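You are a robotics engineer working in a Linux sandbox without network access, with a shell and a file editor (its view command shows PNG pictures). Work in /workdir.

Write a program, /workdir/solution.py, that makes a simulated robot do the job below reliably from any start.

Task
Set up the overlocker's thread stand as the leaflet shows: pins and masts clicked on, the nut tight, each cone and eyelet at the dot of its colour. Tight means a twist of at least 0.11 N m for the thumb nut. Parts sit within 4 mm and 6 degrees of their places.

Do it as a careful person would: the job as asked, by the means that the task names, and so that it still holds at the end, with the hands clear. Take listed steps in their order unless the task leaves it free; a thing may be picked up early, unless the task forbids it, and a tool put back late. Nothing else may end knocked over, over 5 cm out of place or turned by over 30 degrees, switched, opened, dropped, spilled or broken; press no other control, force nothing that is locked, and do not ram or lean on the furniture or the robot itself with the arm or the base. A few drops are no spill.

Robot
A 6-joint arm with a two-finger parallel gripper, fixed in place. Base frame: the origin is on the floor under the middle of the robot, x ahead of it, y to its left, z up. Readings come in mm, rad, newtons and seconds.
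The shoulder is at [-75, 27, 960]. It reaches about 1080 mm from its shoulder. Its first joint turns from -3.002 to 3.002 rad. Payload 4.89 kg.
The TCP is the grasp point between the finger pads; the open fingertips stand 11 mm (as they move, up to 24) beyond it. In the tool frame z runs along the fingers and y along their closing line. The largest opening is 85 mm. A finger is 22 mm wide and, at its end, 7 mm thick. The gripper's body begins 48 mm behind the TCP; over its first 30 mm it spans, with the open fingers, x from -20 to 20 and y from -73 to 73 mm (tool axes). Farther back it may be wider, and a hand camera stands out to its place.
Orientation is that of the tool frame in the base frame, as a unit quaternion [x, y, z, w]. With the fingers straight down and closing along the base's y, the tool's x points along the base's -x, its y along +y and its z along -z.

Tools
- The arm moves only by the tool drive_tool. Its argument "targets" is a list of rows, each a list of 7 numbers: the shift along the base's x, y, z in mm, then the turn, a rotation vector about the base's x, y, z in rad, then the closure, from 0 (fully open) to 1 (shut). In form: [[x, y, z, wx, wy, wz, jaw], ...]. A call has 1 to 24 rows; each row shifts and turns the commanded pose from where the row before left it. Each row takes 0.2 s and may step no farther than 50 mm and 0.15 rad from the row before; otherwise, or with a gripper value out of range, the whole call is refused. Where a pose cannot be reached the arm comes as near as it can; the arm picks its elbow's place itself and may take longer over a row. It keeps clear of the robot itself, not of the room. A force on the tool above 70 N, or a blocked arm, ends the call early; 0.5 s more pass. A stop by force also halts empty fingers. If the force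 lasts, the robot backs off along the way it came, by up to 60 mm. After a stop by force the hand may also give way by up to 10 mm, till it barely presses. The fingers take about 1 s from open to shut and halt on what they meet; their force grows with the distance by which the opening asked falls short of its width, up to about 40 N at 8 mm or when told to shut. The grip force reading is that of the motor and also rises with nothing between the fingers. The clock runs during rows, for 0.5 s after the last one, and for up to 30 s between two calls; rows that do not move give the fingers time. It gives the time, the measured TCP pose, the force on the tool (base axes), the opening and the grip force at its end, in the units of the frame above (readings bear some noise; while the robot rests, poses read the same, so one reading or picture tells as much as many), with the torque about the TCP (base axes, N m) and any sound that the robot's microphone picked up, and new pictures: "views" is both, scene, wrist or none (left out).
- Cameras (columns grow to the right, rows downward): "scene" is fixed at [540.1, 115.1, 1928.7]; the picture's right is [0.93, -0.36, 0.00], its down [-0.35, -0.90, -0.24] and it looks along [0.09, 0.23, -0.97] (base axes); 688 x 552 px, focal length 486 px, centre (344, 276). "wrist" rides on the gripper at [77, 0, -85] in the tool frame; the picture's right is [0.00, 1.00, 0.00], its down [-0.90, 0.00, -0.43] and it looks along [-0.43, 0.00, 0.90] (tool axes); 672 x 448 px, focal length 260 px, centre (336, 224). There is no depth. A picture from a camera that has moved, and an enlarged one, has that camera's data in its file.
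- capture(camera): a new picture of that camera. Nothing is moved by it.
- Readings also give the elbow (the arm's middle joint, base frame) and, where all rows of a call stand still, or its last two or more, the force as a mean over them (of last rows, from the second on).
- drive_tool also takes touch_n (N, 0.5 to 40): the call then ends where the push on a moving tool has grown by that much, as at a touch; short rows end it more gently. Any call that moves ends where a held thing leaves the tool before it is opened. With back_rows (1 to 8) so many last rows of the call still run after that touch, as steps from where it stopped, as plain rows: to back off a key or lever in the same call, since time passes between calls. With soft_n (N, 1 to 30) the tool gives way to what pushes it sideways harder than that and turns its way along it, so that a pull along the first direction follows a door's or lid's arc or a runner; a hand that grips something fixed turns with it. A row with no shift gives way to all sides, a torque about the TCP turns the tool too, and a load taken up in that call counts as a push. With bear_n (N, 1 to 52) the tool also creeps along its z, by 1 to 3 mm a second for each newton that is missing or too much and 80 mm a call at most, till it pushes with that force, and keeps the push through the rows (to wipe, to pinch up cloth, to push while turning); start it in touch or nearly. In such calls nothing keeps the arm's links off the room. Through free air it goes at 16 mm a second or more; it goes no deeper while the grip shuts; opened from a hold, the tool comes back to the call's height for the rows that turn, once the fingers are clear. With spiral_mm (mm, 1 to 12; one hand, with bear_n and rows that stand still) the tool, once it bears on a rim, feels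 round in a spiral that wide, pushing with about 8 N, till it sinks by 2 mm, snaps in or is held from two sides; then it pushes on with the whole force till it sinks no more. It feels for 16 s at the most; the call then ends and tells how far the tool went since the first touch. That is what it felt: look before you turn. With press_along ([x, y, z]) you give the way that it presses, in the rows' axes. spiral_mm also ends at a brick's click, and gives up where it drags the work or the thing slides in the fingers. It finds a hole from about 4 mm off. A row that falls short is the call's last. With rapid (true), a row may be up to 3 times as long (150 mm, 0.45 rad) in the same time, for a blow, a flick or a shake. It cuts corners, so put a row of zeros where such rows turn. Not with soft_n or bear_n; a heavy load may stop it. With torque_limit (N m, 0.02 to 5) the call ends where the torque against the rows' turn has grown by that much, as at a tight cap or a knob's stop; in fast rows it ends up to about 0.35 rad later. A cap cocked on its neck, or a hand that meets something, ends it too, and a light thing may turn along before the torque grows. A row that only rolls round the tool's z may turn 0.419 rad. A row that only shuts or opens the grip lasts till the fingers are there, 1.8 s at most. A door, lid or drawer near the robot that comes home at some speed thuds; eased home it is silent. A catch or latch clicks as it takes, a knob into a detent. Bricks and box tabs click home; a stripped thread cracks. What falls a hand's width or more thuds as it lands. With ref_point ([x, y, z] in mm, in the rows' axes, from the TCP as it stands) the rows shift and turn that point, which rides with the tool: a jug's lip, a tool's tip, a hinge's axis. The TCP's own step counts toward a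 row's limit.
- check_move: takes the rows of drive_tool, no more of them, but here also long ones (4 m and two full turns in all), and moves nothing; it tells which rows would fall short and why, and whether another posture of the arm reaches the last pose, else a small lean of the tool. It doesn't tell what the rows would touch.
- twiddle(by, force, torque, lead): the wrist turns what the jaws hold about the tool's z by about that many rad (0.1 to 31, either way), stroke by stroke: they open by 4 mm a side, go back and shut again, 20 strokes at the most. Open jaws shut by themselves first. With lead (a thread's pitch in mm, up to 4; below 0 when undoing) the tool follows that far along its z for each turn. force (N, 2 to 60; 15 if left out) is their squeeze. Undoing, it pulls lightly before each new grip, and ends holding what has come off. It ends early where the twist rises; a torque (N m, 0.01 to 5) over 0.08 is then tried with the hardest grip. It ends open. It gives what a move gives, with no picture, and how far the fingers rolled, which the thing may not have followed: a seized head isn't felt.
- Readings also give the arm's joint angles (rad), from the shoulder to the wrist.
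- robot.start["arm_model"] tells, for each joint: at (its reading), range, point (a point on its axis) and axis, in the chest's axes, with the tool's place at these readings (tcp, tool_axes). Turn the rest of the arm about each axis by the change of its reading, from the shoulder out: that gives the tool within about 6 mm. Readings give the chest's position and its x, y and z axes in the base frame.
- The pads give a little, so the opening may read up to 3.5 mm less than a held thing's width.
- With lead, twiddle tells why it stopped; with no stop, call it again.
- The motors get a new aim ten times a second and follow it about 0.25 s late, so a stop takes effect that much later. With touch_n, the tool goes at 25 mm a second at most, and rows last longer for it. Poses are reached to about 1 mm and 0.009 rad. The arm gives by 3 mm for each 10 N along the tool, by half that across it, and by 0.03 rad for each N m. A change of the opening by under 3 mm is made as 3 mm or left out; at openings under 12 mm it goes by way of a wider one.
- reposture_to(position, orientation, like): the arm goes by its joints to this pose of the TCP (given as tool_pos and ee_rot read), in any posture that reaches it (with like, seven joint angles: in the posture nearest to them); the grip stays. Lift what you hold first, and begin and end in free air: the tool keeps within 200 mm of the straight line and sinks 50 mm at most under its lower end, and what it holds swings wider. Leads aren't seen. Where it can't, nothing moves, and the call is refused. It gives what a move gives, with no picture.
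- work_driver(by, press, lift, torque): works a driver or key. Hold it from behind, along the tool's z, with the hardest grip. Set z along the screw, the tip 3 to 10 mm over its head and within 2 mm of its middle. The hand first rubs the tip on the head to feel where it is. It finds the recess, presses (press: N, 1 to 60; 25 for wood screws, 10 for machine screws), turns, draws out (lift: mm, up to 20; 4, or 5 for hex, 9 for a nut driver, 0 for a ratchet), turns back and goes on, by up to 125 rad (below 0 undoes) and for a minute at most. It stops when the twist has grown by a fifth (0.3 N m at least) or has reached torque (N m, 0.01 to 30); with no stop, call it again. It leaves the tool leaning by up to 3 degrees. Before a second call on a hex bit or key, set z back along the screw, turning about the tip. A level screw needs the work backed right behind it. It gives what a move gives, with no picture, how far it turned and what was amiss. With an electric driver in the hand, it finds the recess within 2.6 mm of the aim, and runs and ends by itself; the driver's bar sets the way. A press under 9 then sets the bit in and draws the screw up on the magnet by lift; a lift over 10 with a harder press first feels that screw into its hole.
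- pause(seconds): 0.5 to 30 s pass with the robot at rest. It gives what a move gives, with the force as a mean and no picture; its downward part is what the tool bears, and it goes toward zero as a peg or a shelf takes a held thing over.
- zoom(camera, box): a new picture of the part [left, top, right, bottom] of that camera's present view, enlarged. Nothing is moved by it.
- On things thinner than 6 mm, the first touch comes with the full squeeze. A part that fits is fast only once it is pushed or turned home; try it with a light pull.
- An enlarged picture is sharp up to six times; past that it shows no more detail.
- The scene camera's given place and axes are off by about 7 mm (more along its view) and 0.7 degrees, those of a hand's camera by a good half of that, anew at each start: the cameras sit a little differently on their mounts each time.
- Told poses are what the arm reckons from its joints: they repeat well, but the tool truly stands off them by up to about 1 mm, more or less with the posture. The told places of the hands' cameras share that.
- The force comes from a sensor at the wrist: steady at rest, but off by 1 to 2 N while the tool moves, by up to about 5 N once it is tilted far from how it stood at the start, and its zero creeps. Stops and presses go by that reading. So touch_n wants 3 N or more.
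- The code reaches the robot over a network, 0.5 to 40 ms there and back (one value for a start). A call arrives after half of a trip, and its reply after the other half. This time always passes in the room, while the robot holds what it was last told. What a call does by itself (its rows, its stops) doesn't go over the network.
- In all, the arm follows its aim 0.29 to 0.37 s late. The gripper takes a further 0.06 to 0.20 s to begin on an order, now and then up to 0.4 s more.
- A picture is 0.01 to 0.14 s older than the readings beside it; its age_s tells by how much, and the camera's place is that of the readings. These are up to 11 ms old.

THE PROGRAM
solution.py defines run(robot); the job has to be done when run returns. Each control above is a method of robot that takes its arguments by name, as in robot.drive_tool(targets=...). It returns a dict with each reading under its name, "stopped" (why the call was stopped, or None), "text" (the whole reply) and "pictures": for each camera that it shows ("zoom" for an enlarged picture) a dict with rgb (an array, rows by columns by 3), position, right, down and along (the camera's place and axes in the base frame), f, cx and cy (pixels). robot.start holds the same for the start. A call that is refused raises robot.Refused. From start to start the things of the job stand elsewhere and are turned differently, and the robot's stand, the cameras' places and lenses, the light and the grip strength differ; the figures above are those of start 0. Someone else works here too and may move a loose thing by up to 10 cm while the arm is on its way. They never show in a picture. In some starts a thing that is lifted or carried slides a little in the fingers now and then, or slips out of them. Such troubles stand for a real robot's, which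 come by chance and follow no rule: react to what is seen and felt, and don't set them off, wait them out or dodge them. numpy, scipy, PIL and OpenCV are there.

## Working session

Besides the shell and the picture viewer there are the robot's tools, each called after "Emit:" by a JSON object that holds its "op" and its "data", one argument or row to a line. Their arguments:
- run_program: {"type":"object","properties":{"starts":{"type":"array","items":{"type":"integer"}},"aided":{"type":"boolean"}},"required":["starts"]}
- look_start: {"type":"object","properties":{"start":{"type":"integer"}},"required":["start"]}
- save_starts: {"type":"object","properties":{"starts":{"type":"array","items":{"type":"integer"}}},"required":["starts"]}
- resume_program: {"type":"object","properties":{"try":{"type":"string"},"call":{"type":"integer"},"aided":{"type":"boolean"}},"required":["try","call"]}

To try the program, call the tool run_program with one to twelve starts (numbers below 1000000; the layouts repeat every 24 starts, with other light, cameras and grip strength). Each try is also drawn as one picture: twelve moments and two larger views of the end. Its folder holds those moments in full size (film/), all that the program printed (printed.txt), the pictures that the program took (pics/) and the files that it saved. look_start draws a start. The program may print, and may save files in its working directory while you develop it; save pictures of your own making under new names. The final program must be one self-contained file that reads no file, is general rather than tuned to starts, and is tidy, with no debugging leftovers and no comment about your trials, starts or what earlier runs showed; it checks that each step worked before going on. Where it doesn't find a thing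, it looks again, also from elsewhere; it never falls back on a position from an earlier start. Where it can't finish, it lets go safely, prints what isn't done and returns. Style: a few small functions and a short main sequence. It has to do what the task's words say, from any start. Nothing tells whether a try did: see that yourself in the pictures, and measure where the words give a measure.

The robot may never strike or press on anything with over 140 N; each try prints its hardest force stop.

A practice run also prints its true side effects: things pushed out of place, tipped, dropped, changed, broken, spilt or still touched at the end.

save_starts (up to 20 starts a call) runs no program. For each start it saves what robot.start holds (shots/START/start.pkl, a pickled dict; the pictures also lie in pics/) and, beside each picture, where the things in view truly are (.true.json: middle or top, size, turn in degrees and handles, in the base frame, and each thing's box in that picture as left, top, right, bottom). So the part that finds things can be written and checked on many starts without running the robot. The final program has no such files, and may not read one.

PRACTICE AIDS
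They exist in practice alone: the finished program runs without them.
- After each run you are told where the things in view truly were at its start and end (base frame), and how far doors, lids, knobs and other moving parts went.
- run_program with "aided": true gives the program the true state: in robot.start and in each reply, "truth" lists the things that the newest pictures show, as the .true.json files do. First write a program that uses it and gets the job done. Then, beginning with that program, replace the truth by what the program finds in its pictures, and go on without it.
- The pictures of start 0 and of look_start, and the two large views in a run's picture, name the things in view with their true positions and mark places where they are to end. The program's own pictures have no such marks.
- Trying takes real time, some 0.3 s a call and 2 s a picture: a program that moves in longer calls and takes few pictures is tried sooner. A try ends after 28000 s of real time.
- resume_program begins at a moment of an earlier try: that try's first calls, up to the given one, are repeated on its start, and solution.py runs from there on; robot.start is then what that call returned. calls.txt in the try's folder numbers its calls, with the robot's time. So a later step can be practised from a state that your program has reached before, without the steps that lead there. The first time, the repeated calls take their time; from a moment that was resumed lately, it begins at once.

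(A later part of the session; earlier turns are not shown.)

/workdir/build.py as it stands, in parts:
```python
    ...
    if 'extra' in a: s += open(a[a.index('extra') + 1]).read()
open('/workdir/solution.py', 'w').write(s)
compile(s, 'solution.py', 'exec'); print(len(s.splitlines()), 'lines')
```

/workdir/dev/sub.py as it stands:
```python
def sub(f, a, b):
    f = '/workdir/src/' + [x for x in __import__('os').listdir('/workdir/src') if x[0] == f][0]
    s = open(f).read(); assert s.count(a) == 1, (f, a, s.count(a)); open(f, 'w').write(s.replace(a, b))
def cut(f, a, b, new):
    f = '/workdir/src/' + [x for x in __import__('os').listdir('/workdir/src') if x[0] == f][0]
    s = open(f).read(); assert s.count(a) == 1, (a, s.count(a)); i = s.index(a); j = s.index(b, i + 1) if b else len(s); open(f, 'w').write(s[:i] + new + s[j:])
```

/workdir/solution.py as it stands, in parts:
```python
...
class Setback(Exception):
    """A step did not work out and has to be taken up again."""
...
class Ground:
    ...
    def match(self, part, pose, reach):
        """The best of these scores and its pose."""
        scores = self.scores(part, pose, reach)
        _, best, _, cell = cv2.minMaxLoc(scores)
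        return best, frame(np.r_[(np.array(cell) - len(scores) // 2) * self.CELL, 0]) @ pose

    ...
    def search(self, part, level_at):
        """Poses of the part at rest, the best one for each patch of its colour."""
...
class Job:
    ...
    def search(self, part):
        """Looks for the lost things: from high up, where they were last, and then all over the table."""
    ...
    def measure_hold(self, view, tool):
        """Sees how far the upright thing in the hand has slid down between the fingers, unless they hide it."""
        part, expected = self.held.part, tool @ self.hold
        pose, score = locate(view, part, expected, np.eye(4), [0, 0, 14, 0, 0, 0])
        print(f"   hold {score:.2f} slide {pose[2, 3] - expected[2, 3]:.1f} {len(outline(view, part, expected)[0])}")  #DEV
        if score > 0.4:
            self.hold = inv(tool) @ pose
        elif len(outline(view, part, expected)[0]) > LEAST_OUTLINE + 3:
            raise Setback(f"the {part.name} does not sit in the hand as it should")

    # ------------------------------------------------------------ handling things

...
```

View /workdir/pics/m.png

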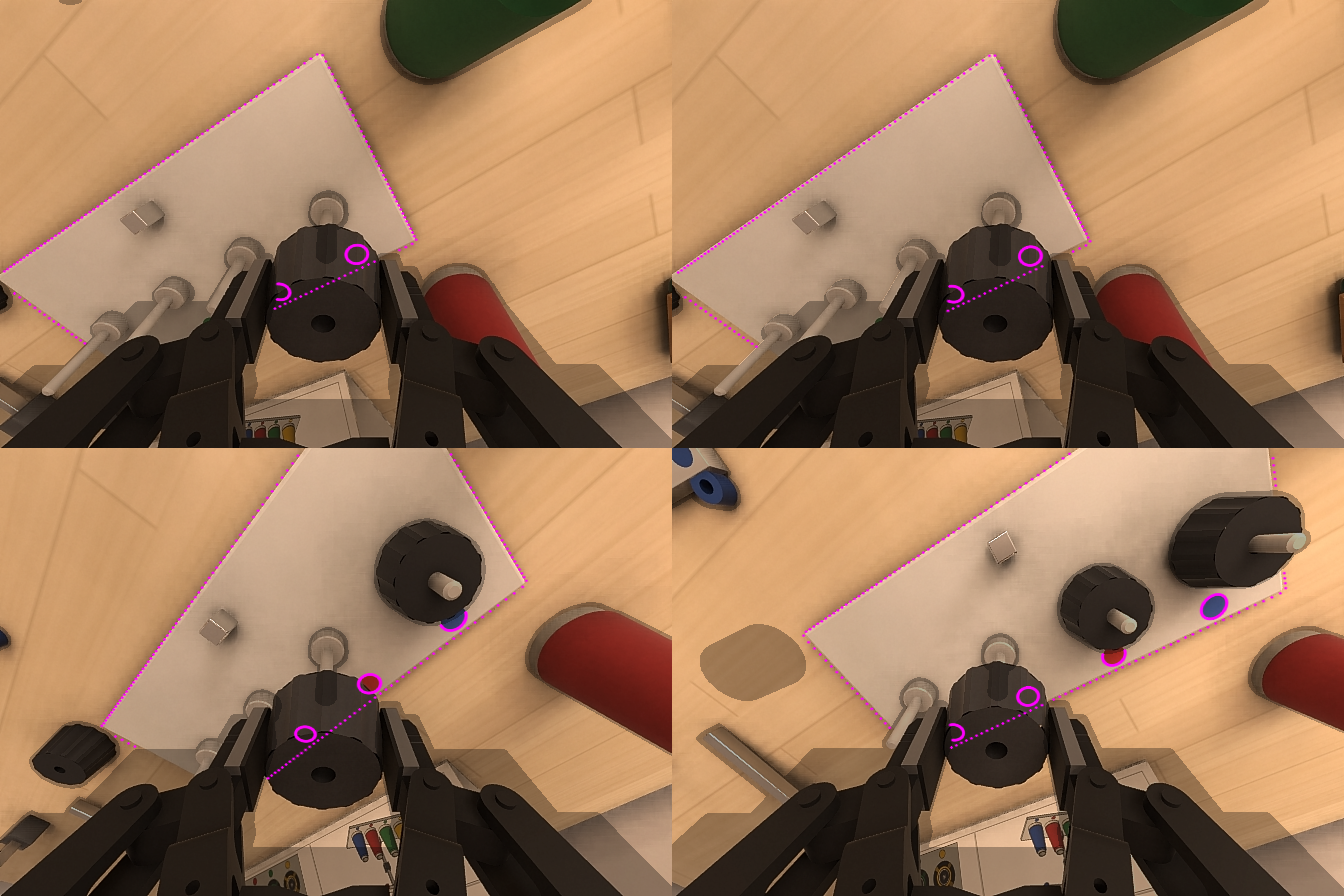

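```bash
cd /workdir && python3 - <<'E'
exec(open('dev/sub.py').read())
sub('f','''            raise Setback(f"the {part.name} does not sit in the hand as it should")
''','''            raise Setback(f"the {part.name} does not sit in the hand as it should")
        self.held.pose = tool @ self.hold
''')
import glob,re
tot={}
for run in sorted(glob.glob('runs/0[123]*_start*')):
    try: src=open(run+'/solution.py').read(); L=open(run+'/printed.txt').read().splitlines()
    except Exception: continue
    if 'INJECT' in src.upper() or int(run[5:8])<20: continue
    part=None; seat=None
    for i,l in enumerate(L):
        m=re.match(r'   plan (.*?) cost .* seat (\w+)',l)
        if m: part=m[1].split()[-1]; seat=m[2]
        if l.startswith('   grip '): tot[part]=tot.get(part,0)+1
        if l.startswith('Setback') and re.search('left the tool|slipped|does not sit',l):
            print(run[5:],part,'seat',seat,l[9:60],'|',re.search(r'tool_pos: \[.*?\]|$',L[i+1])[0],'thud' in ''.join(L[i-2:i+3]),L[-2][:22])
print(tot)
E
cat dev/inject.py | head -40
```

```text
024_start7 None seat None the arm stopped short (stopped in row 24: the held  | tool_pos: [532.5, -168.8, 950.8] True    last: clock: 731.5 
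024_start7 None seat None the arm stopped short (stopped in row 3: the held t | tool_pos: [226.8, -672.6, 909.6] False    last: clock: 731.5 
025_start1 None seat None the arm stopped short (stopped in row 12: the held  | tool_pos: [783.3, 429.6, 951.1] False The thread stand is se
025_start1 None seat None the arm stopped short (stopped in row 4: the held t | tool_pos: [424.0, 791.3, 1009.7] False The thread stand is se
025_start3 None seat None the arm stopped short (stopped in row 15: the held  | tool_pos: [356.0, 555.4, 845.9] False    last: clock: 1025.5
025_start3 None seat None the arm stopped short (stopped in row 1: the held t | tool_pos: [297.9, 617.6, 805.8] False    last: clock: 1025.5
025_start3 None seat None the arm stopped short (stopped in row 17: the held  | tool_pos: [760.0, 659.8, 902.2] True    last: clock: 1025.5
025_start7 None seat None the arm stopped short (stopped in row 20: the held  | tool_pos: [697.8, -8.9, 862.5] False The thread stand is se
025_start7 None seat None the arm stopped short (stopped in row 12: the held  | tool_pos: [478.0, -487.5, 911.4] True The thread stand is se
033_start15 pin seat True the arm stopped short (stopped in row 10: the held  | tool_pos: [698.5, 560.8, 824.0] False Not done: thumb nut no
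033_start16 pin seat False the arm stopped short (stopped in row 5: the held t | tool_pos: [281.1, 558.2, 816.7] False The thread stand is se
033_start16 pin seat True the spool pin does not sit in the hand as it should |  False The thread stand is se
033_start16 pin seat True the spool pin does not sit in the hand as it should |  False The thread stand is se
033_start16 pin seat True the spool pin does not sit in the hand as it should |  False The thread stand is se
033_start16 pin seat True the spool pin does not sit in the hand as it should |  False The thread stand is se
033_start16 cone seat True the arm stopped short (stopped in row 14: the held  | tool_pos: [575.2, 409.0, 892.8] False The thread stand is se
033_start18 pin seat False the arm stopped short (stopped in row 8: the held t | tool_pos: [238.5, 758.8, 819.1] False The thread stand is se
033_start18 extension seat True the arm stopped short (stopped in row 13: the held  | tool_pos: [620.5, 391.6, 899.7] False The thread stand is se
033_start18 cone seat True the arm stopped short (stopped in row 22: the held  | tool_pos: [539.8, 422.5, 882.7] False The thread stand is se
034_start83 mast seat True the long mast does not sit in the hand as it should |  False The thread stand is se
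034_start83 bar seat True the arm stopped short (stopped in row 7: the held t | tool_pos: [896.7, 90.8, 806.5] False The thread stand is se
035_start37 pin seat False the arm stopped short (stopped in row 22: the held  | tool_pos: [320.3, 604.8, 819.8] False The thread stand is se
035_start37 pin seat False the arm stopped short (stopped in row 4: the held t | tool_pos: [408.1, 578.4, 811.1] False The thread stand is se
035_start37 holder seat True the arm stopped short (stopped in row 19: the held  | tool_pos: [699.0, 471.1, 813.5] False The thread stand is se
035_start37 holder seat True the arm stopped short (stopped in row 12: the held  | tool_pos: [586.3, 514.3, 853.0] False The thread stand is se
035_start37 bar seat True the arm stopped short (stopped in row 5: the held t | tool_pos: [637.6, 278.4, 813.9] False The thread stand is se
035_start38 pin seat False the arm stopped short (stopped in row 18: the held  | tool_pos: [395.6, 531.4, 809.5] False The thread stand is se
035_start38 nut seat True the arm stopped short (stopped in row 6: the held t | tool_pos: [743.6, 148.9, 807.1] False The thread stand is se
035_start38 cone seat True the red cone slipped out of the fingers. | tool_pos: [559.8, 580.3, 865.3] False The thread stand is se
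035_start40 holder seat True the arm stopped short (stopped in row 15: the held  | tool_pos: [649.2, 297.6, 811.9] False The thread stand is se
035_start40 cone seat True the arm stopped short (stopped in row 22: the held  | tool_pos: [609.8, 375.2, 898.1] False The thread stand is se
035_start40 cone seat True the arm stopped short (stopped in row 7: the held t | tool_pos: [681.8, 395.7, 939.9] False The thread stand is se
035_start42 pin seat False the arm stopped short (stopped in row 6: the held t | tool_pos: [238.1, 748.3, 807.2] False The thread stand is se
035_start42 nut seat True the arm stopped short (stopped in row 16: the held  | tool_pos: [571.5, 473.4, 971.2] True The thread stand is se
035_start43 pin seat False the arm stopped short (stopped in row 3: the held t | tool_pos: [593.4, -46.6, 822.5] True Not done: spool pin no
{None: 153, 'pin': 204, 'holder': 90, 'mast': 54, 'extension': 23, 'bar': 23, 'nut': 56, 'cone': 98}

# ---- practice only: let go of parts on the way to their seats
REAL_CAP = 4200
_approach, _follow, _checkpoint = Job.approach, Arm.follow, CHECKPOINT
def approach(self, seat, hover):
    rng = _D.setdefault('rng', np.random.default_rng(int(abs(self.room.base.pose[0, 3]) * 1000)))
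    if seat not in _D.setdefault('dropped', []):
        _D['dropped'].append(seat)
        if rng.random() < {PIN: .2, HOLDER: .17, MAST: .4, EXTENSION: .4, BAR: .45, NUT: .5}.get(seat.part, .35): _D['drop'] = rng.uniform(.03, .9)
    return _approach(self, seat, hover)
def follow(self, path, strides):
    share = _D.pop('drop', None)
    if share is None: return _follow(self, path, strides)
    p = skeleton(path)[-1][:, :3, 3]; gone = np.cumsum(norm(np.diff(p, axis=0)))
    n = max(int((gone < share * gone[-1]).sum()), 2)
    _follow(self, path[:n], strides[:n])
    self.grip(self.width + 10); self.grip(0)
    print(f"   INJECTED drop at share {share:.2f} at {self.pose[:3, 3]}")
    _follow(self, path[n - 1:], strides[n - 1:])
Job.approach, Arm.follow = approach, follow
def CHECKPOINT(job):
    _checkpoint(job)
    if time.time() - _D['t0'] > REAL_CAP: raise SystemExit
```

```bash
cd /workdir && sleep 200; cat dev/r1.txt dev/r2.txt | sort -n | sed 's/\. */ /g' | cut -c1-110
```

```text
931 far 817 post 736 yaw 80 b [362 723 ] clut 65 1023 [17, 32, 30]
931 far 827 post 718 yaw 111 b [268 715 ] clut 83 2081 [12, 17, 17]
931 far 829 post 717 yaw 110 b [318 675 ] clut 29 2070 [12, 17, 17]
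932 far 888 post 757 yaw 8 b [274 583 ] clut 27 2039 [16, 16, 16]
932 far 906 post 781 yaw 169 b [293 666 ] clut 33 2075 [16, 16, 16]
936 far 828 post 726 yaw 101 b [283 672 ] clut 85 1037 [17, 17, 17]
939 far 889 post 757 yaw 15 b [283 663 ] clut 71 1071 [16, 16, 17]
940 far 908 post 782 yaw 170 b [314 715 ] clut 51 1047 [16, 16, 16]
940 far 955 post 856 yaw 196 b [416 717 ] clut 90 2015 [18, 16, 15]
943 far 828 post 752 yaw 101 b [404 752 ] clut 34 2078 [32, 47, 45]
943 far 909 post 781 yaw 173 b [376 706 ] clut 44 2055 [16, 16, 16]
947 far 941 post 827 yaw 5 b [372 718 ] clut 87 2032 [18, 16, 16]
949 far 833 post 760 yaw 88 b [298 692 ] clut 104 1019 [32, 70, 34]
955 far 968 post 868 yaw 193 b [393 657 ] clut 36 2035 [24, 16, 16]
978 far 951 post 826 yaw 10 b [338 708 ] clut 91 1003 [39, 16, 16]
979 far 960 post 839 yaw 13 b [410 714 ] clut 87 1044 [39, 16, 16]
981 far 884 post 766 yaw 74 b [430 756 ] clut 27 2003 [118, 31, 21]
982 far 879 post 768 yaw 102 b [335 655 ] clut 31 2031 [118, 17, 17]
982 far 955 post 830 yaw 9 b [315 758 ] clut 137 1030 [39, 16, 16]
1002 far 985 post 865 yaw 167 b [349 704 ] clut 28 1012 [59, 16, 16]
1004 far 981 post 858 yaw 15 b [426 756 ] clut 74 1008 [45, 16, 16]
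1019 far 997 post 874 yaw 5 b [410 757 ] clut 100 2076 [61, 16, 16]
1040 far 995 post 863 yaw 164 b [376 759 ] clut 76 2024 [999, 48, 16]
1045 far 1008 post 879 yaw 11 b [425 728 ] clut 97 1010 [999, 49, 16]
1045 far 937 post 834 yaw 75 b [412 737 ] clut 32 1052 [999, 153, 118]
1058 far 952 post 846 yaw 70 b [399 681 ] clut 38 1024 [999, 999, 153]
1085 far 981 post 872 yaw 70 b [398 755 ] clut 63 2046 [999, 999, 999]
```

```bash
cd /workdir; wc -l src/*.py; ls; ls runs | tail -20
```

```text
   324 src/a_core.py
   444 src/b_vision.py
   234 src/c_room.py
   399 src/d_plan.py
   122 src/e_arm.py
   648 src/f_job.py
  2171 total
bak
build.py
dev
pics
runs
shots
solution.py
src
start0
033_start18
033_start19
034_start20
034_start21
034_start22
034_start23
034_start36
034_start39
034_start41
034_start83
035_start37
035_start38
035_start40
035_start42
035_start43
035_start60
035_start63
035_start65
036_start15
037_start15
```

```bash
cd /workdir; cat src/a_core.py src/b_vision.py
```

```text
"""Assembles the overlocker's thread stand in the order of its leaflet.

Lengths are in mm and angles in rad; poses are 4 x 4 matrices in the robot's base frame.
"""
from contextlib import suppress
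from dataclasses import dataclass, field, replace
from functools import cache, cached_property, partial
from heapq import heappop, heappush
from itertools import pairwise, product

import cv2
import numpy as np
from scipy.ndimage import minimum_filter1d
from scipy.optimize import least_squares
from scipy.spatial import cKDTree
from scipy.spatial.transform import Rotation

# ---------------------------------------------------------------- geometry

EX, EY, UP = np.eye(3)
DEG = np.pi / 180


class Setback(Exception):
    """A step did not work out and has to be taken up again."""


def dot(a, b):
    return np.einsum("...k,...k", a, b)


def cross(a, b):
    return a[..., [1, 2, 0]] * b[..., [2, 0, 1]] - a[..., [2, 0, 1]] * b[..., [1, 2, 0]]


def norm(v):
    return np.sqrt(dot(v, v))


def unit(v):
    return v / np.maximum(norm(v), 1e-9)[..., None]


def frame(position, axes=np.eye(3)):
    position = np.asarray(position, float)
    pose = np.zeros(np.broadcast_shapes(position.shape[:-1], axes.shape[:-2]) + (4, 4))
    pose[..., :3, :3], pose[..., :3, 3], pose[..., 3, 3] = axes, position, 1
    return pose


def turn(axis, angle=1.0):
    return frame([0, 0, 0], Rotation.from_rotvec(np.multiply.outer(angle, axis)).as_matrix())


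def twist(step):
    """The pose for a shift and a rotation vector, given as six numbers."""
    step = np.asarray(step, float)
    return frame(step[..., :3], Rotation.from_rotvec(step[..., 3:]).as_matrix())


def apply(pose, points):
    return np.atleast_2d(points) @ np.swapaxes(pose[..., :3, :3], -1, -2) + pose[..., None, :3, 3]


def between(start, goal):
    """The shift and rotation vector, in base axes, that take one pose to another."""
    spin = Rotation.from_matrix(goal[:3, :3] @ start[:3, :3].T).as_rotvec()
    return np.r_[goal[:3, 3] - start[:3, 3], spin]


def raised(pose, height):
    return frame(np.multiply.outer(height, UP)) @ pose


def segment_distance(points, a, b):
    along = np.clip(dot(points - a, b - a) / dot(b - a, b - a), 0, 1)
    return norm(points - a - along[..., None] * (b - a))


inv = np.linalg.inv

# ---------------------------------------------------------------- the robot

SHOULDER = np.array([60.0, 0.0, 960.0])
UPPER_ARM, FOREARM, SIDESTEP, WRIST, HAND = 425.0, 392.0, 134.0, 100.0, 242.1
JOINT_LOW = np.array([-1.9, -0.12, 0.15, 0.4, 0.3, -2.95])
JOINT_HIGH = np.array([1.75, 1.9, 2.7, 4.5, 2.84, 2.95])
CAMERA = frame([77, 0, -85]) @ turn(EY, -25.45 * DEG) @ turn(UP, 90 * DEG)
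FULL_OPENING = 85.0
EASY_REACH, FARTHEST = 630.0, 1070.0   # from the shoulder, for a thing on the table
NUT_REACH = 860.0                      # likewise, for an upright hand over the mast


def skeleton(joints):
    """The elbow, the three wrist joints and the tool's pose at these joint angles."""
    swivel, shoulder, elbow, pitch, lean, roll = np.moveaxis(joints, -1, 0)[..., None]
    out = np.cos(swivel) * EX + np.sin(swivel) * EY
    left = cross(UP, out)
    bend = SHOULDER + UPPER_ARM * (np.sin(shoulder) * out + np.cos(shoulder) * UP)
    first = bend + FOREARM * (np.sin(shoulder + elbow) * out + np.cos(shoulder + elbow) * UP)
    link = np.cos(pitch - shoulder - elbow) * out + np.sin(pitch - shoulder - elbow) * UP
    z = np.sin(lean) * cross(left, link) + np.cos(lean) * left
    x = -np.cos(roll) * link - np.sin(roll) * cross(z, link)
    second = first + SIDESTEP * left
    third = second + WRIST * link
    return bend, first, second, third, frame(third + HAND * z, np.stack([x, cross(z, x), z], -1))


def joints_for(pose):
    """Joint angles, elbow up, for tool poses; out of reach, the elbow comes out straight."""
    x, z = pose[..., :3, 0], pose[..., :3, 2]
    wrist = pose[..., :3, 3] - HAND * z - SHOULDER
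    swivel = np.arctan2(wrist[..., 1], wrist[..., 0])
    swivel = swivel - np.arcsin(np.minimum(SIDESTEP / norm(wrist[..., :2]), 1))
    out = np.stack([np.cos(swivel), np.sin(swivel), 0 * swivel], -1)
    left = cross(UP, out)
    link = unit(cross(z, left))
    ahead, above = dot(wrist - WRIST * link, out), dot(wrist - WRIST * link, UP)
    stretch = (ahead ** 2 + above ** 2 - UPPER_ARM ** 2 - FOREARM ** 2) / (2 * UPPER_ARM * FOREARM)
    elbow = np.arccos(np.clip(stretch, -1, 1))
    shoulder = np.arctan2(ahead, above)
    shoulder = shoulder - np.arctan2(FOREARM * np.sin(elbow), UPPER_ARM + FOREARM * np.cos(elbow))
    pitch = shoulder + elbow + np.arctan2(link[..., 2], dot(link, out))
    lean = np.arccos(np.clip(dot(z, left), -1, 1))
    roll = np.arctan2(-dot(x, cross(z, link)), -dot(x, link))
    return np.stack([swivel, shoulder, elbow, pitch, lean, roll], -1)


def fingertip(opening):
    """How far the fingertips stand beyond the TCP; their linkage swings them forward as they shut."""
    return np.sqrt(57.15 ** 2 - (opening / 2 - 5.2) ** 2) - 32.8


@cache
def hand_boxes(opening):
    """Lower and upper corners, in the tool frame, of the fingers, the palm and what is fixed to it."""
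    y, z = opening / 2, fingertip(opening)
    finger = np.array([[[-11, y, z - 38], [11, y + 7, z]],
                       [[-8, y + 7, z - 40], [8, y + 14, z - 6]],
                       [[-19, y, -50], [19, y + 30, z - 39]],
                       [[-15, 30, -92], [15, 63 + y / 4, -36]]])
    rest = np.array([[[-20, -44, -96], [20, 44, -47]],
                     [[35, -13, -122], [95, 13, -80]],
                     [[-54, -20, -117], [-31, 20, -79]]])
    return np.concatenate([finger, np.sort(finger * [1, -1, 1], axis=1), rest])


def box_corners(boxes):
    return boxes[:, list(product((0, 1), repeat=3)), [0, 1, 2]]


# ---------------------------------------------------------------- the parts


@dataclass
class Solid:
    """A convex piece of a part: a lower and an upper outline; a flat mark where the two coincide."""
    colour: str
    rims: np.ndarray

    @property
    def corners(self):
        return self.rims.reshape(-1, 3)

    def surface(self, spacing=7.0):
        """Points spread over the sides and the top."""
        loop = np.concatenate([self.rims, self.rims[:, :1]], 1)
        run = np.r_[0, np.cumsum(norm(np.diff(loop[0], axis=0)))]
        stops = np.linspace(0, run[-1], int(run[-1] / spacing) + 5)
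        low, high = (np.stack([np.interp(stops, run, c) for c in rim.T], 1) for rim in loop)
        middle = self.rims[1].mean(0)
        sides = np.linspace(low, high, int(norm(high - low).max() / spacing) + 2)
        top = np.linspace(high, 0 * high + middle, int(norm(high - middle).max() / (2 * spacing)) + 2)
        return np.concatenate([sides, top]).reshape(-1, 3)


def round_solid(colour, z0, z1, r0, r1=None, x=0.0, y=0.0):
    a = np.linspace(0, 2 * np.pi, 48, endpoint=False)
    return Solid(colour, np.array([np.c_[x + r * np.cos(a), y + r * np.sin(a), 0 * a + z]
                                   for r, z in ((r0, z0), (r1 or r0, z1))]))


def box_solid(colour, z0, z1, length, width=None, y=0.0, bevel=0.6):
    a, b = length / 2, (width or length) / 2
    half = np.array([[a, b - bevel], [a - bevel, b], [bevel - a, b], [-a, b - bevel]])
    outline = np.r_[half, -half] + [0, y]
    return Solid(colour, np.array([np.c_[outline, np.full(8, z)] for z in (z0, z1)]))


@dataclass(eq=False)
class Part:
    """A kind of part. Its origin is the middle of its foot and its z runs up its axis."""
    name: str
    solids: list
    marks: list = field(default_factory=list)
    sides: int = 0            # ways round in which it fits; 0 for any
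    rests: tuple = (0,)       # tilts of its axis, in degrees, at which it stays on the table
    grips: tuple = ()         # height on the axis and width, for each place to hold it by
    depth: float = 0.0        # how far it goes on after it first meets its seat
    push: float = 0.0         # N, to send it home
    clicks: bool = False
    lean: float = 60.0        # degrees that the tool may lean while it is put on
    slides: tuple = (0,)      # how far over its seat it may be let go, where the hand has no room lower down

    @cached_property
    def points(self):
        return np.concatenate([solid.surface() for solid in self.solids])

    @cached_property
    def boxes(self):
        return np.array([[solid.corners.min(0), solid.corners.max(0)] for solid in self.solids])

    @cached_property
    def middle(self):
        return UP * self.points[:, 2].max() / 2

    @cached_property
    def anchor(self):
        """The piece by whose colour it is spotted."""
        return self.marks[2] if self.marks else self.solids[0]

    @cached_property
    def radius(self):
        return norm(self.points - self.middle).max()

    def resting(self, tilt, level):
        """Its pose at rest on a level, with its middle over the origin."""
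        pose = turn(EY, tilt * DEG) @ frame(-self.middle)
        return raised(pose, level - apply(pose, self.points)[:, 2].min())

    def spins(self, step=15):
        return turn(UP, np.arange(0, 360, 360 / self.sides if self.sides else step) * DEG)


ROW = {"yellow": -117.0, "green": -39.0, "red": 39.0, "blue": 117.0}
PLATE, STUD_Y, POST_Y, DOT_Y, POST_WIDTH = 12.0, -13.0, 51.0, -61.0, 14.0

BASE = Part("base", [box_solid("white", 0, PLATE, 330, 149.5, bevel=2),
                     box_solid("metal", PLATE, 32, POST_WIDTH, y=POST_Y)]
            + [round_solid("metal", PLATE, 20, 4, x=x, y=STUD_Y) for x in ROW.values()],
            [round_solid(colour, PLATE, PLATE, 9, x=x, y=DOT_Y) for colour, x in ROW.items()], sides=1)
PIN = Part("spool pin", [round_solid("white", 0, 11, 12), round_solid("white", 11, 12, 12, 11),
                         round_solid("white", 12, 64.5, 4), round_solid("white", 64.5, 66, 4, 2.6)],
           rests=(0, 98.5), grips=((40, 8), (50, 8), (28, 8), (60, 8), (6, 24)), depth=8, push=25, clicks=True)
HOLDER = Part("cone holder", [round_solid("black", 0, 31.7, 25.3, 21.3)],
              rests=(0, 97, 180), grips=((17, 50), (23, 49)), depth=54, push=8)
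MAST = Part("long mast", [box_solid("black", 0, 24, 31.8, bevel=1), box_solid("metal", 24, 125, 12)],
            sides=4, rests=(0, 95.6), grips=((60, 12), (80, 12), (108, 12), (12, 32)), depth=20, push=28, clicks=True)
EXTENSION = Part("mast extension", [box_solid("black", 0, 25, 26, bevel=1), box_solid("metal", 25, 83, 12),
                                    box_solid("black", 83, 89, 22), box_solid("metal", 89, 100, 11.6),
                                    round_solid("metal", 100, 112, 2.9)],
                 sides=4, rests=(0, 91.8), grips=((86, 22), (64, 12), (46, 12), (12, 26)),
                 depth=22, push=28, clicks=True)
BAR = Part("guide bar", [box_solid("white", 0, 12, 256, 21.8)]
           + [round_solid(colour, 0, 11.5, 9, x=x, y=-17) for colour, x in ROW.items()],
           [round_solid(colour, 12, 12, 6.6, x=x) for colour, x in ROW.items()]
           + [box_solid("hole", 12, 12, 12.5, bevel=0.1)], sides=1, grips=((6, 22),), depth=11, push=8)
NUT = Part("thumb nut", [round_solid("black", 0, 15.6, 12.4)],
           rests=(0, 90, 180), grips=((9, 26), (13, 26), (3, 26)), depth=11, push=6, lean=0)
CONES = {colour: Part(f"{colour} cone",
                      [round_solid(colour, 14, 97.5, 31.3, 21.5), round_solid(colour, 97.5, 99.5, 21.5, 17.5),
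                       round_solid("card", 0, 14, 32, 30.8), round_solid("card", 99.5, 109.5, 17.25, 16.25)],
                      rests=(0, 96.7), grips=((90, 48), (70, 53), (104, 45), (45, 59)), depth=66, push=6,
                      slides=(0, 12, 24)) for colour in ROW}


@dataclass(eq=False)
class Seat:
    """The place of a part on the finished stand, in the base's frame."""
    part: Part
    place: tuple
    covered: bool = False   # by the guide bar, so that the part has to come in from a side


LEAFLET = [[Seat(PIN, (x, STUD_Y, PLATE)) for x in ROW.values()],
           [Seat(HOLDER, (x, STUD_Y, 24)) for x in ROW.values()],
           [Seat(MAST, (0, POST_Y, PLATE))],
           [Seat(EXTENSION, (0, POST_Y, 115))],
           [Seat(BAR, (0, POST_Y, 204))],
           [Seat(NUT, (0, POST_Y, 216))],
           [Seat(CONES[colour], (x, STUD_Y, PLATE), covered=True) for colour, x in ROW.items()]]


@dataclass(eq=False)
class Thing:
    """One part in the room."""
    part: Part
    pose: np.ndarray = None   # as last seen; None while it is lost
    seat: Seat = None         # where it has been put on
    fast: bool = True         # false for a nut that would not come tight
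    elusive: bool = False     # a search has missed it, so that a faint sight of it will have to do
    setbacks: int = 0
    trace: np.ndarray = None  # where it was when it got lost

    def lose(self):
        self.trace, self.pose, self.seat = self.middle, None, None

    @property
    def points(self):
        return apply(self.pose, self.part.points)

    @property
    def shapes(self):
        return [apply(self.pose, solid.corners) for solid in self.part.solids]

    @property
    def middle(self):
        return apply(self.pose, self.part.middle)[0]

    @property
    def slant(self):
        """The angle of its axis to the vertical, in degrees."""
        return np.arccos(np.clip(self.pose[2, 2], -1, 1)) / DEG

    @property
    def tilt(self):
        """The nearest tilt at which it can rest."""
        return min(self.part.rests, key=lambda tilt: abs(tilt - self.slant))

    @property
    def upright(self):
        return self.slant < 25


# ---------------------------------------------------------------- seeing

# Mean and spread of (brightness, red over blue, green over both), as logarithms and against the wood.
COLOURS = {"wood": ((-0.1, 0.005, 0.0), (0.22, 0.035, 0.018)),
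           "white": ((0.08, -0.2, -0.03), (0.25, 0.06, 0.02)),
           "black": ((-0.95, -0.22, -0.04), (0.4, 0.11, 0.035)),
           "red": ((-0.7, 0.75, -0.48), (0.4, 0.25, 0.13)),
           "green": ((-0.8, -0.38, 0.48), (0.4, 0.15, 0.12)),
           "blue": ((-0.7, -1.05, -0.13), (0.4, 0.25, 0.06)),
           "yellow": ((-0.4, 1.05, 0.42), (0.4, 0.3, 0.12)),
           "other": ((-0.4, 0.3, 0.0), (0.7, 0.6, 0.3))}
PLATE_TINT = (0.13, -0.25, -0.03)
GONE, RECOGNISED, BEYOND_DOUBT = 0.47, 0.6, 0.75
LEAST_OUTLINE = 15   # points of an outline that have to be in sight for it to be judged
USUAL_TABLE_HEIGHT = 740.0


def blurred(image, sigma):
    return cv2.GaussianBlur(np.float32(image), (0, 0), sigma)


def disc(radius):
    size = 2 * int(round(radius)) + 1
    return cv2.getStructuringElement(cv2.MORPH_ELLIPSE, (size, size))


def grown(mask, pixels):
    return cv2.dilate(mask, disc(pixels))


def largest_patch(mask, radius):
    """The largest patch of a mask that a disc can sweep, with its holes filled, and its border."""
    mask = cv2.morphologyEx(mask, cv2.MORPH_OPEN, disc(radius))
    border = max(cv2.findContours(mask, cv2.RETR_EXTERNAL, cv2.CHAIN_APPROX_NONE)[0], key=cv2.contourArea)
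< truncated lines 359-502 >
...read):
    """Fits the part's outline to the picture and returns the pose and its score.

    The part may shift along and turn about the axes of pivot by up to the six numbers in spread.
    """
    scale = view.scale(apply(pose, part.middle)[0])
    spread = np.array(spread, float)
    free = np.flatnonzero(spread)
    travel = spread * ([1] * 3 + [part.radius] * 3)
    view = view.around(apply(pose, part.points), norm(travel) * scale + 15)
    grid = max(1.0, 1.5 / scale, (np.prod(2 * travel[free]) / 3000) ** (1 / len(free)))
    steps = np.array(list(product(*(np.arange(-n, n + 1) * s / max(n, 1) for s, n in zip(spread, travel // grid)))))

    def moved(step):
        return pivot @ twist(step) @ inv(pivot) @ pose

    def residuals(values, matches):
        step[free] = values
        return np.r_[misfit(view, moved(step), matches), values / spread[free] * np.sqrt(len(matches[0]) + 1) / 6]

    scores = outline_scores(view, part, pose, moved(steps), max(1.0, 0.4 * grid * scale))
    step = steps[np.argmax(scores - 0.03 * norm(steps[:, free] / spread[free]))]
    for reach in np.maximum(np.array([1.5, 1.0, 0.5]) * grid * scale, 2.2):
        step[free] = least_squares(residuals, step[free], args=(edge_matches(view, part, moved(step), reach),),
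                                   loss="cauchy", f_scale=reach / 4, x_scale=spread[free], max_nfev=15).x
    pose = moved(step)
    return pose, outline_scores(view, part, pose, pose[None], max(1.0, 0.35 * scale))[0]


def right_way_round(view, nut):
    """The nut's pose, turned over if the face that a view shows belies it: only its foot has a bore."""
    facing = unit(view.pose[:3, 3] - nut.middle) @ nut.pose[:3, 2]
    face = nut.pose @ frame(NUT.middle * (1 + np.sign(facing)))
    rings = np.multiply.outer([1, 7], turn(UP, np.arange(12) * 30 * DEG)[:, :3, 0])
    inner, outer = np.median(sample(colour_features(view.rgb, 0.5), view.project(apply(face, rings)))[..., 0], 1)
    if abs(facing) > 0.5 and (inner < outer - 0.3) == (facing > 0):
        return nut.pose @ frame(2 * NUT.middle) @ turn(EY, np.pi)
    return nut.pose


def likeness(tints, mean, spread):
    off = cv2.transform(tints, np.c_[np.eye(3), np.negative(mean)] / np.c_[list(spread)])
    return np.exp(-dot(off, off) / 2) / np.prod(spread).item() ** 0.5 + 1e-12


def background(features, seen, usual, tolerance):
    """The colour that a bare surface has at each cell, under the light that falls there."""
    coarse, seen = features[::8, ::8], seen[::8, ::8]
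    alike = seen & (abs(coarse - usual)[..., 1:] < (0.09, 0.05)).all(-1)
    local = np.median(coarse[alike], 0) if alike.sum() > 20 else np.float32(usual)
    for _ in range(6):
        bare = (seen & (abs(coarse - local) < tolerance).all(-1))[..., None]
        spread = blurred(np.dstack([coarse * bare, bare]), 4)
        local = (spread[..., :3] + 0.02 * local) / (spread[..., 3:] + 0.02)
    return cv2.resize(local, features.shape[1::-1])


class Ground:
    """A picture laid out on the table's level: each cell's likelihood of each colour, and its edges."""
    CELL = 1.5

    def __init__(self, view, level, bounds, wood):
        pixels = np.dstack(np.indices(view.hidden.shape)[::-1])
        rays = unit(view.rays(pixels))
        usable = view.shows(pixels) & (rays[..., 2] < -0.55)
        footprint = view.cast(view.pose[:3, 3] + np.r_[[-UP], rays[usable][::50]], level)
        low, high = np.clip([footprint.min(0) - 130, footprint.max(0) + 130], *bounds)[:, :2]
        self.view, self.level, self.corner = view, level, low
        origin, *axes = view.local(self.place(np.array([[0, 0], [1, 0], [0, 1]])))
        lens = np.array([[view.f, 0, view.centre[0]], [0, view.f, view.centre[1]], [0, 0, 1]])
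        laid_out = partial(cv2.warpPerspective, M=lens @ np.c_[(axes - origin).T, origin],
                           dsize=((high - low) / self.CELL).astype(int) + 32,
                           flags=cv2.WARP_INVERSE_MAP | cv2.INTER_LINEAR)
        self.seen = laid_out(np.uint8(usable)) > 0
        self.seen[[0, -1]] = self.seen[:, [0, -1]] = False
        features = blurred(laid_out(colour_features(view.rgb, 0.7), borderMode=cv2.BORDER_REPLICATE), 0.6)
        tints = features - background(features, self.seen, wood, (0.35, 0.05, 0.03))
        odds = np.stack([likeness(tints, *colour) for colour in COLOURS.values()])
        odds /= odds.sum(0)
        self.colours, self.tints = dict(zip(COLOURS, np.float16(odds))), np.float16(tints)
        self.wood = self.seen & (self.colours["wood"] > 0.5)
        self.edges = edge_directions(*gradients(blurred(features, 0.6), 0.8))
        self.blank(~self.seen)

    def place(self, cells):
        return np.concatenate([self.corner + self.CELL * cells, np.full(cells.shape[:-1] + (1,), self.level)], -1)

    def cells(self, points):
        return (self.view.cast(points, self.level)[..., :2] - self.corner) / self.CELL

    def mask(self, shapes, margin=0.0):
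        mask = np.zeros(self.seen.shape, np.uint8)
        for corners in shapes:
            fill(mask, self.cells(corners))
        return grown(mask, margin / self.CELL) > 0

    def share_seen(self, thing):
        cells = self.cells(thing.points)
        inside = ((cells > 20) & (cells < np.array(self.seen.shape[::-1]) - 20)).all(1)
        return (inside * sample(np.float32(self.seen), cells[None])[0]).mean()

    def share_bare(self, thing):
        """How much of a thing's main piece is seen to be bare ground instead."""
        cells = self.mask(thing.shapes[:1])
        return (self.colours["wood"][cells & self.seen] > 0.5).sum() / max(cells.sum(), 1)

    def blank(self, mask):
        """Lets these cells speak neither for nor against any part."""
        for likelihood in self.colours.values():
            likelihood[mask] = 0.45
        self.edges[mask], self.seen[mask] = 0, False

    def explain(self, thing):
        """Takes a known thing out of the search, but for cells of a bright colour that it does not have."""
        shapes, own = thing.shapes, [solid.colour for solid in thing.part.solids]
        if thing.part is BASE:
            self.bare_plate(self.mask(shapes[:1], 3) & self.seen)
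            dots = self.mask([apply(thing.pose, mark.corners) for mark in BASE.marks], 2)
            self.blank(dots & (self.colours["white"] + self.colours["black"] < 0.6))
            shapes = shapes[1:]
        foreign = sum(self.colours[colour] for colour in ROW if colour not in own) > 0.8
        self.blank(self.mask(shapes, 2) & ~(foreign & self.seen))

    def bare_plate(self, plate):
        """Lets the base's plate count as bare ground; white parts on it are of a warmer hue."""
        tints = np.float32(self.tints)
        warmth = (tints - background(tints, plate, PLATE_TINT, (0.25, 0.025, 0.02)))[..., 1]
        white = self.colours["white"]
        parts = cv2.morphologyEx(white * np.clip(warmth / 0.02 - 1, 0, 1), cv2.MORPH_OPEN, np.ones((3, 3)))
        self.colours["wood"][plate] += (white - parts)[plate]
        white[plate] = parts[plate]

    def scores(self, part, pose, reach):
        """How well, up to 1, the part's silhouette fits for each shift of up to reach (mm) from a pose."""
        eye = self.view.pose[:3, 3]
        shapes = [(solid.colour, apply(pose, solid.corners)) for solid in part.solids]
        shapes.sort(key=lambda shape: -norm(shape[1].mean(0) - eye) * (not part.marks))
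        if (eye - pose[:3, 3]) @ pose[:3, 2] > 0:
            shapes += [(mark.colour, apply(pose, mark.corners)) for mark in part.marks]
        layers = [(colour, self.cells(corners)) for colour, corners in shapes]
        every = np.concatenate([cells for _, cells in layers])
        low, slack = np.floor(every.min(0)).astype(int) - 5, int(reach / self.CELL)
        high = np.ceil(every.max(0)).astype(int) + 5
        if (low < slack).any() or (high + slack > self.seen.shape[::-1]).any():
            return np.zeros((2 * slack + 1,) * 2, np.float32)
        names = list(dict.fromkeys(colour for colour, _ in layers))
        labels = np.zeros((high - low)[::-1], np.uint8)
        for colour, cells in layers:
            fill(labels, cells - low, names.index(colour) + 1)
        body = np.uint8(labels > 0)
        masks = {name: labels == k + 1 for k, name in enumerate(names) if name in COLOURS}
        masks["wood"] = grown(body, 4) > grown(body, 1)
        gx, gy = (cv2.Sobel(blurred(body, 0.6), -1, *order) for order in ((1, 0), (0, 1)))
        window = np.s_[low[1] - slack:high[1] + slack, low[0] - slack:high[0] + slack]
        edges = np.dstack([gx * gx - gy * gy, 2 * gx * gy]) / ((gx * gx + gy * gy).sum() + 1e-6)
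        score = 0.45 * cv2.matchTemplate(self.edges[window], np.float32(edges), cv2.TM_CCORR)
        for name, mask in masks.items():
            patch, template = np.float32(self.colours[name][window]), np.float32(mask / max(mask.sum(), 1))
            score += 0.55 / len(masks) * cv2.matchTemplate(patch, template, cv2.TM_CCORR)
        return score

    def match(self, part, pose, reach):
        """The best of these scores and its pose."""
        scores = self.scores(part, pose, reach)
        _, best, _, cell = cv2.minMaxLoc(scores)
        return best, frame(np.r_[(np.array(cell) - len(scores) // 2) * self.CELL, 0]) @ pose

    def support(self, thing):
        """The score of a thing where it is, making up in part for what is hidden of it."""
        return 0.25 + (self.match(thing.part, thing.pose, 2)[0] - 0.25) / max(self.share_seen(thing), 0.6)

    def follow(self, part, pose, degrees):
        """Like match, but the part may also have turned a little on the table."""
        pivot = frame(apply(pose, part.middle)[0])
        turns = np.linspace(-degrees, degrees, 7) * DEG if part.sides or abs(pose[2, 2]) < 0.9 else [0.0]
        tries = [self.match(part, pivot @ turn(UP, angle) @ inv(pivot) @ pose, 24) for angle in turns]
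        return self.match(part, max(tries, key=lambda t: t[0])[1], 5)

    def seeds(self, solid):
        """The middles of those patches, amid wood, that have about the colour and girth of a solid."""
        depth = blurred(cv2.distanceTransform(np.uint8(self.colours[solid.colour] > 0.5), cv2.DIST_L2, 5), 1.5)
        depth, girth = depth * self.CELL, np.ptp(solid.corners[:, 0]) / 2
        peaks = (depth >= grown(depth, 6)) & (depth > 0.3 * girth) & (depth < 1.7 * girth + 4)
        company = cv2.blur(np.float32(np.where(self.seen, self.colours["wood"], 1)), (80, 80))
        return self.place(cv2.connectedComponentsWithStats(np.uint8(peaks & (company > 0.08)))[3][1:])

    def search(self, part, level_at):
        """Poses of the part at rest, the best one for each patch of its colour."""
        found = []
        for seed, tilt in product(self.seeds(part.anchor), part.rests):
            rest = part.resting(tilt, level_at(seed))
            spot = apply(rest, part.anchor.corners.mean(0))[0]
            pivot, rest = frame(self.view.cast(seed, spot[2]) * [1, 1, 0]), frame(spot * [-1, -1, 0]) @ rest
            step = 5 if part.marks else 12
            span = 360 if tilt % 180 else 360 / part.sides if part.sides else 1
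            trial = cache(lambda yaw: self.match(part, pivot @ turn(UP, yaw * DEG) @ rest, 0.2 * part.radius + 8))
            yaw = max(np.arange(0, span, step), key=lambda yaw: trial(yaw)[0])
            if trial(yaw)[0] > 0.4:
                found.append(self.follow(part, trial(yaw)[1], step / 2)[1])
        return found


def verdict(grounds, thing):
    """How well those pictures that show a thing best bear it out; standing is the likelier."""
    shares = np.array([ground.share_seen(thing) for ground in grounds])
    scores = [ground.match(thing.part, thing.pose, 5)[0]
              for ground, share in zip(grounds, shares) if share > max(shares.max() - 0.15, 0.6)]
    return np.mean(sorted(scores)[-2:] or 0) - 0.03 * (not thing.upright)


def sightings(grounds, solid, places):
    """Those few of a grid of places at which several pictures show a patch of a solid's colour and girth."""
    blur, votes = np.ptp(solid.corners[:, 0]) / 4 / Ground.CELL, 0
    for ground in grounds:
        patches = ground.colours[solid.colour] * ground.seen
        votes += sample(blurred(patches, blur) - blurred(patches, 3 * blur), ground.cells(places)) / len(grounds)
    for _ in range(4):
        best = np.unravel_index(votes.argmax(), votes.shape)
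        if votes[best] < 0.1:
            break
        print(f"      sighting {solid.colour} {places[best]} {votes[best]:.2f}")  #DEV
        yield places[best]
        votes[norm(places - places[best]) < 45] = 0


def triangulate(grounds, part, pose, reach):
    """Shifts a part any way, by up to reach, to where several pictures bear it out best; returns score and pose."""
    middle, steps = apply(pose, part.middle), np.linspace(-reach, reach, 13)
    shifts, total = np.stack(np.meshgrid(steps, steps, steps), -1).reshape(1, -1, 3), 0
    for ground in grounds:
        scores = ground.scores(part, pose, 1.7 * reach)
        total += sample(scores, ground.cells(middle + shifts) - ground.cells(middle) + len(scores) // 2) / len(grounds)
    total -= np.maximum(grounds[0].level - apply(pose, part.points)[:, 2].min() - shifts[..., 2], 0) / 50
    return total.max(), frame(shifts[0, total.argmax()]) @ pose


def fit_any_way(grounds, part, place):
    """The pose, however tilted, that several pictures show for a part with its anchor near a place."""
    def trial(angles, pivot, place, reach):
        pose = frame(place, Rotation.from_euler("ZYX", angles, degrees=True).as_matrix()) @ frame(-pivot)
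        return *triangulate(grounds, part, pose, reach), np.array(angles)

    def climb(best):
        for step in (12, 6, 3, 1.5):
            while True:
                place = apply(best[1], part.middle)[0]
                tries = [trial(best[2] + step * way, part.middle, place, 2 + step / 2) for way in np.array(ways)]
                best, before = max(tries, key=lambda t: t[0]), best
                if best[0] < before[0] + 0.002:
                    break
        return best

    ways = list(product((-1, 0, 1), (-1, 0, 1), [0]))
    starts = [(heading, tilt, 0) for tilt in range(0, 181, 20)
              for heading in range(0, 360 if tilt % 180 else 90 if part.sides else 1, 18)]
    if part is BAR:
        ways += [(0, 0, -3), (0, 0, 3)]
        starts = [(heading, tilt, roll) for heading in range(0, 360, 8)
                  for tilt, roll in ((0, 0), (20, 0), (-20, 0), (45, 0), (-45, 0), (0, 90), (0, -90), (0, 180))]
    tries = [trial(angles, part.anchor.corners.mean(0), place, 0.2 * part.radius + 10) for angles in starts]
    distinct = []
    for score, pose, angles in sorted(tries, key=lambda t: -t[0]):
        if len(distinct) < 4 and all(norm(pose[:3, 2] - other[:3, 2]) > 0.5 for _, other, _ in distinct):
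            distinct.append((score, pose, angles))
    return max(map(climb, distinct), key=lambda t: t[0])[1]
```

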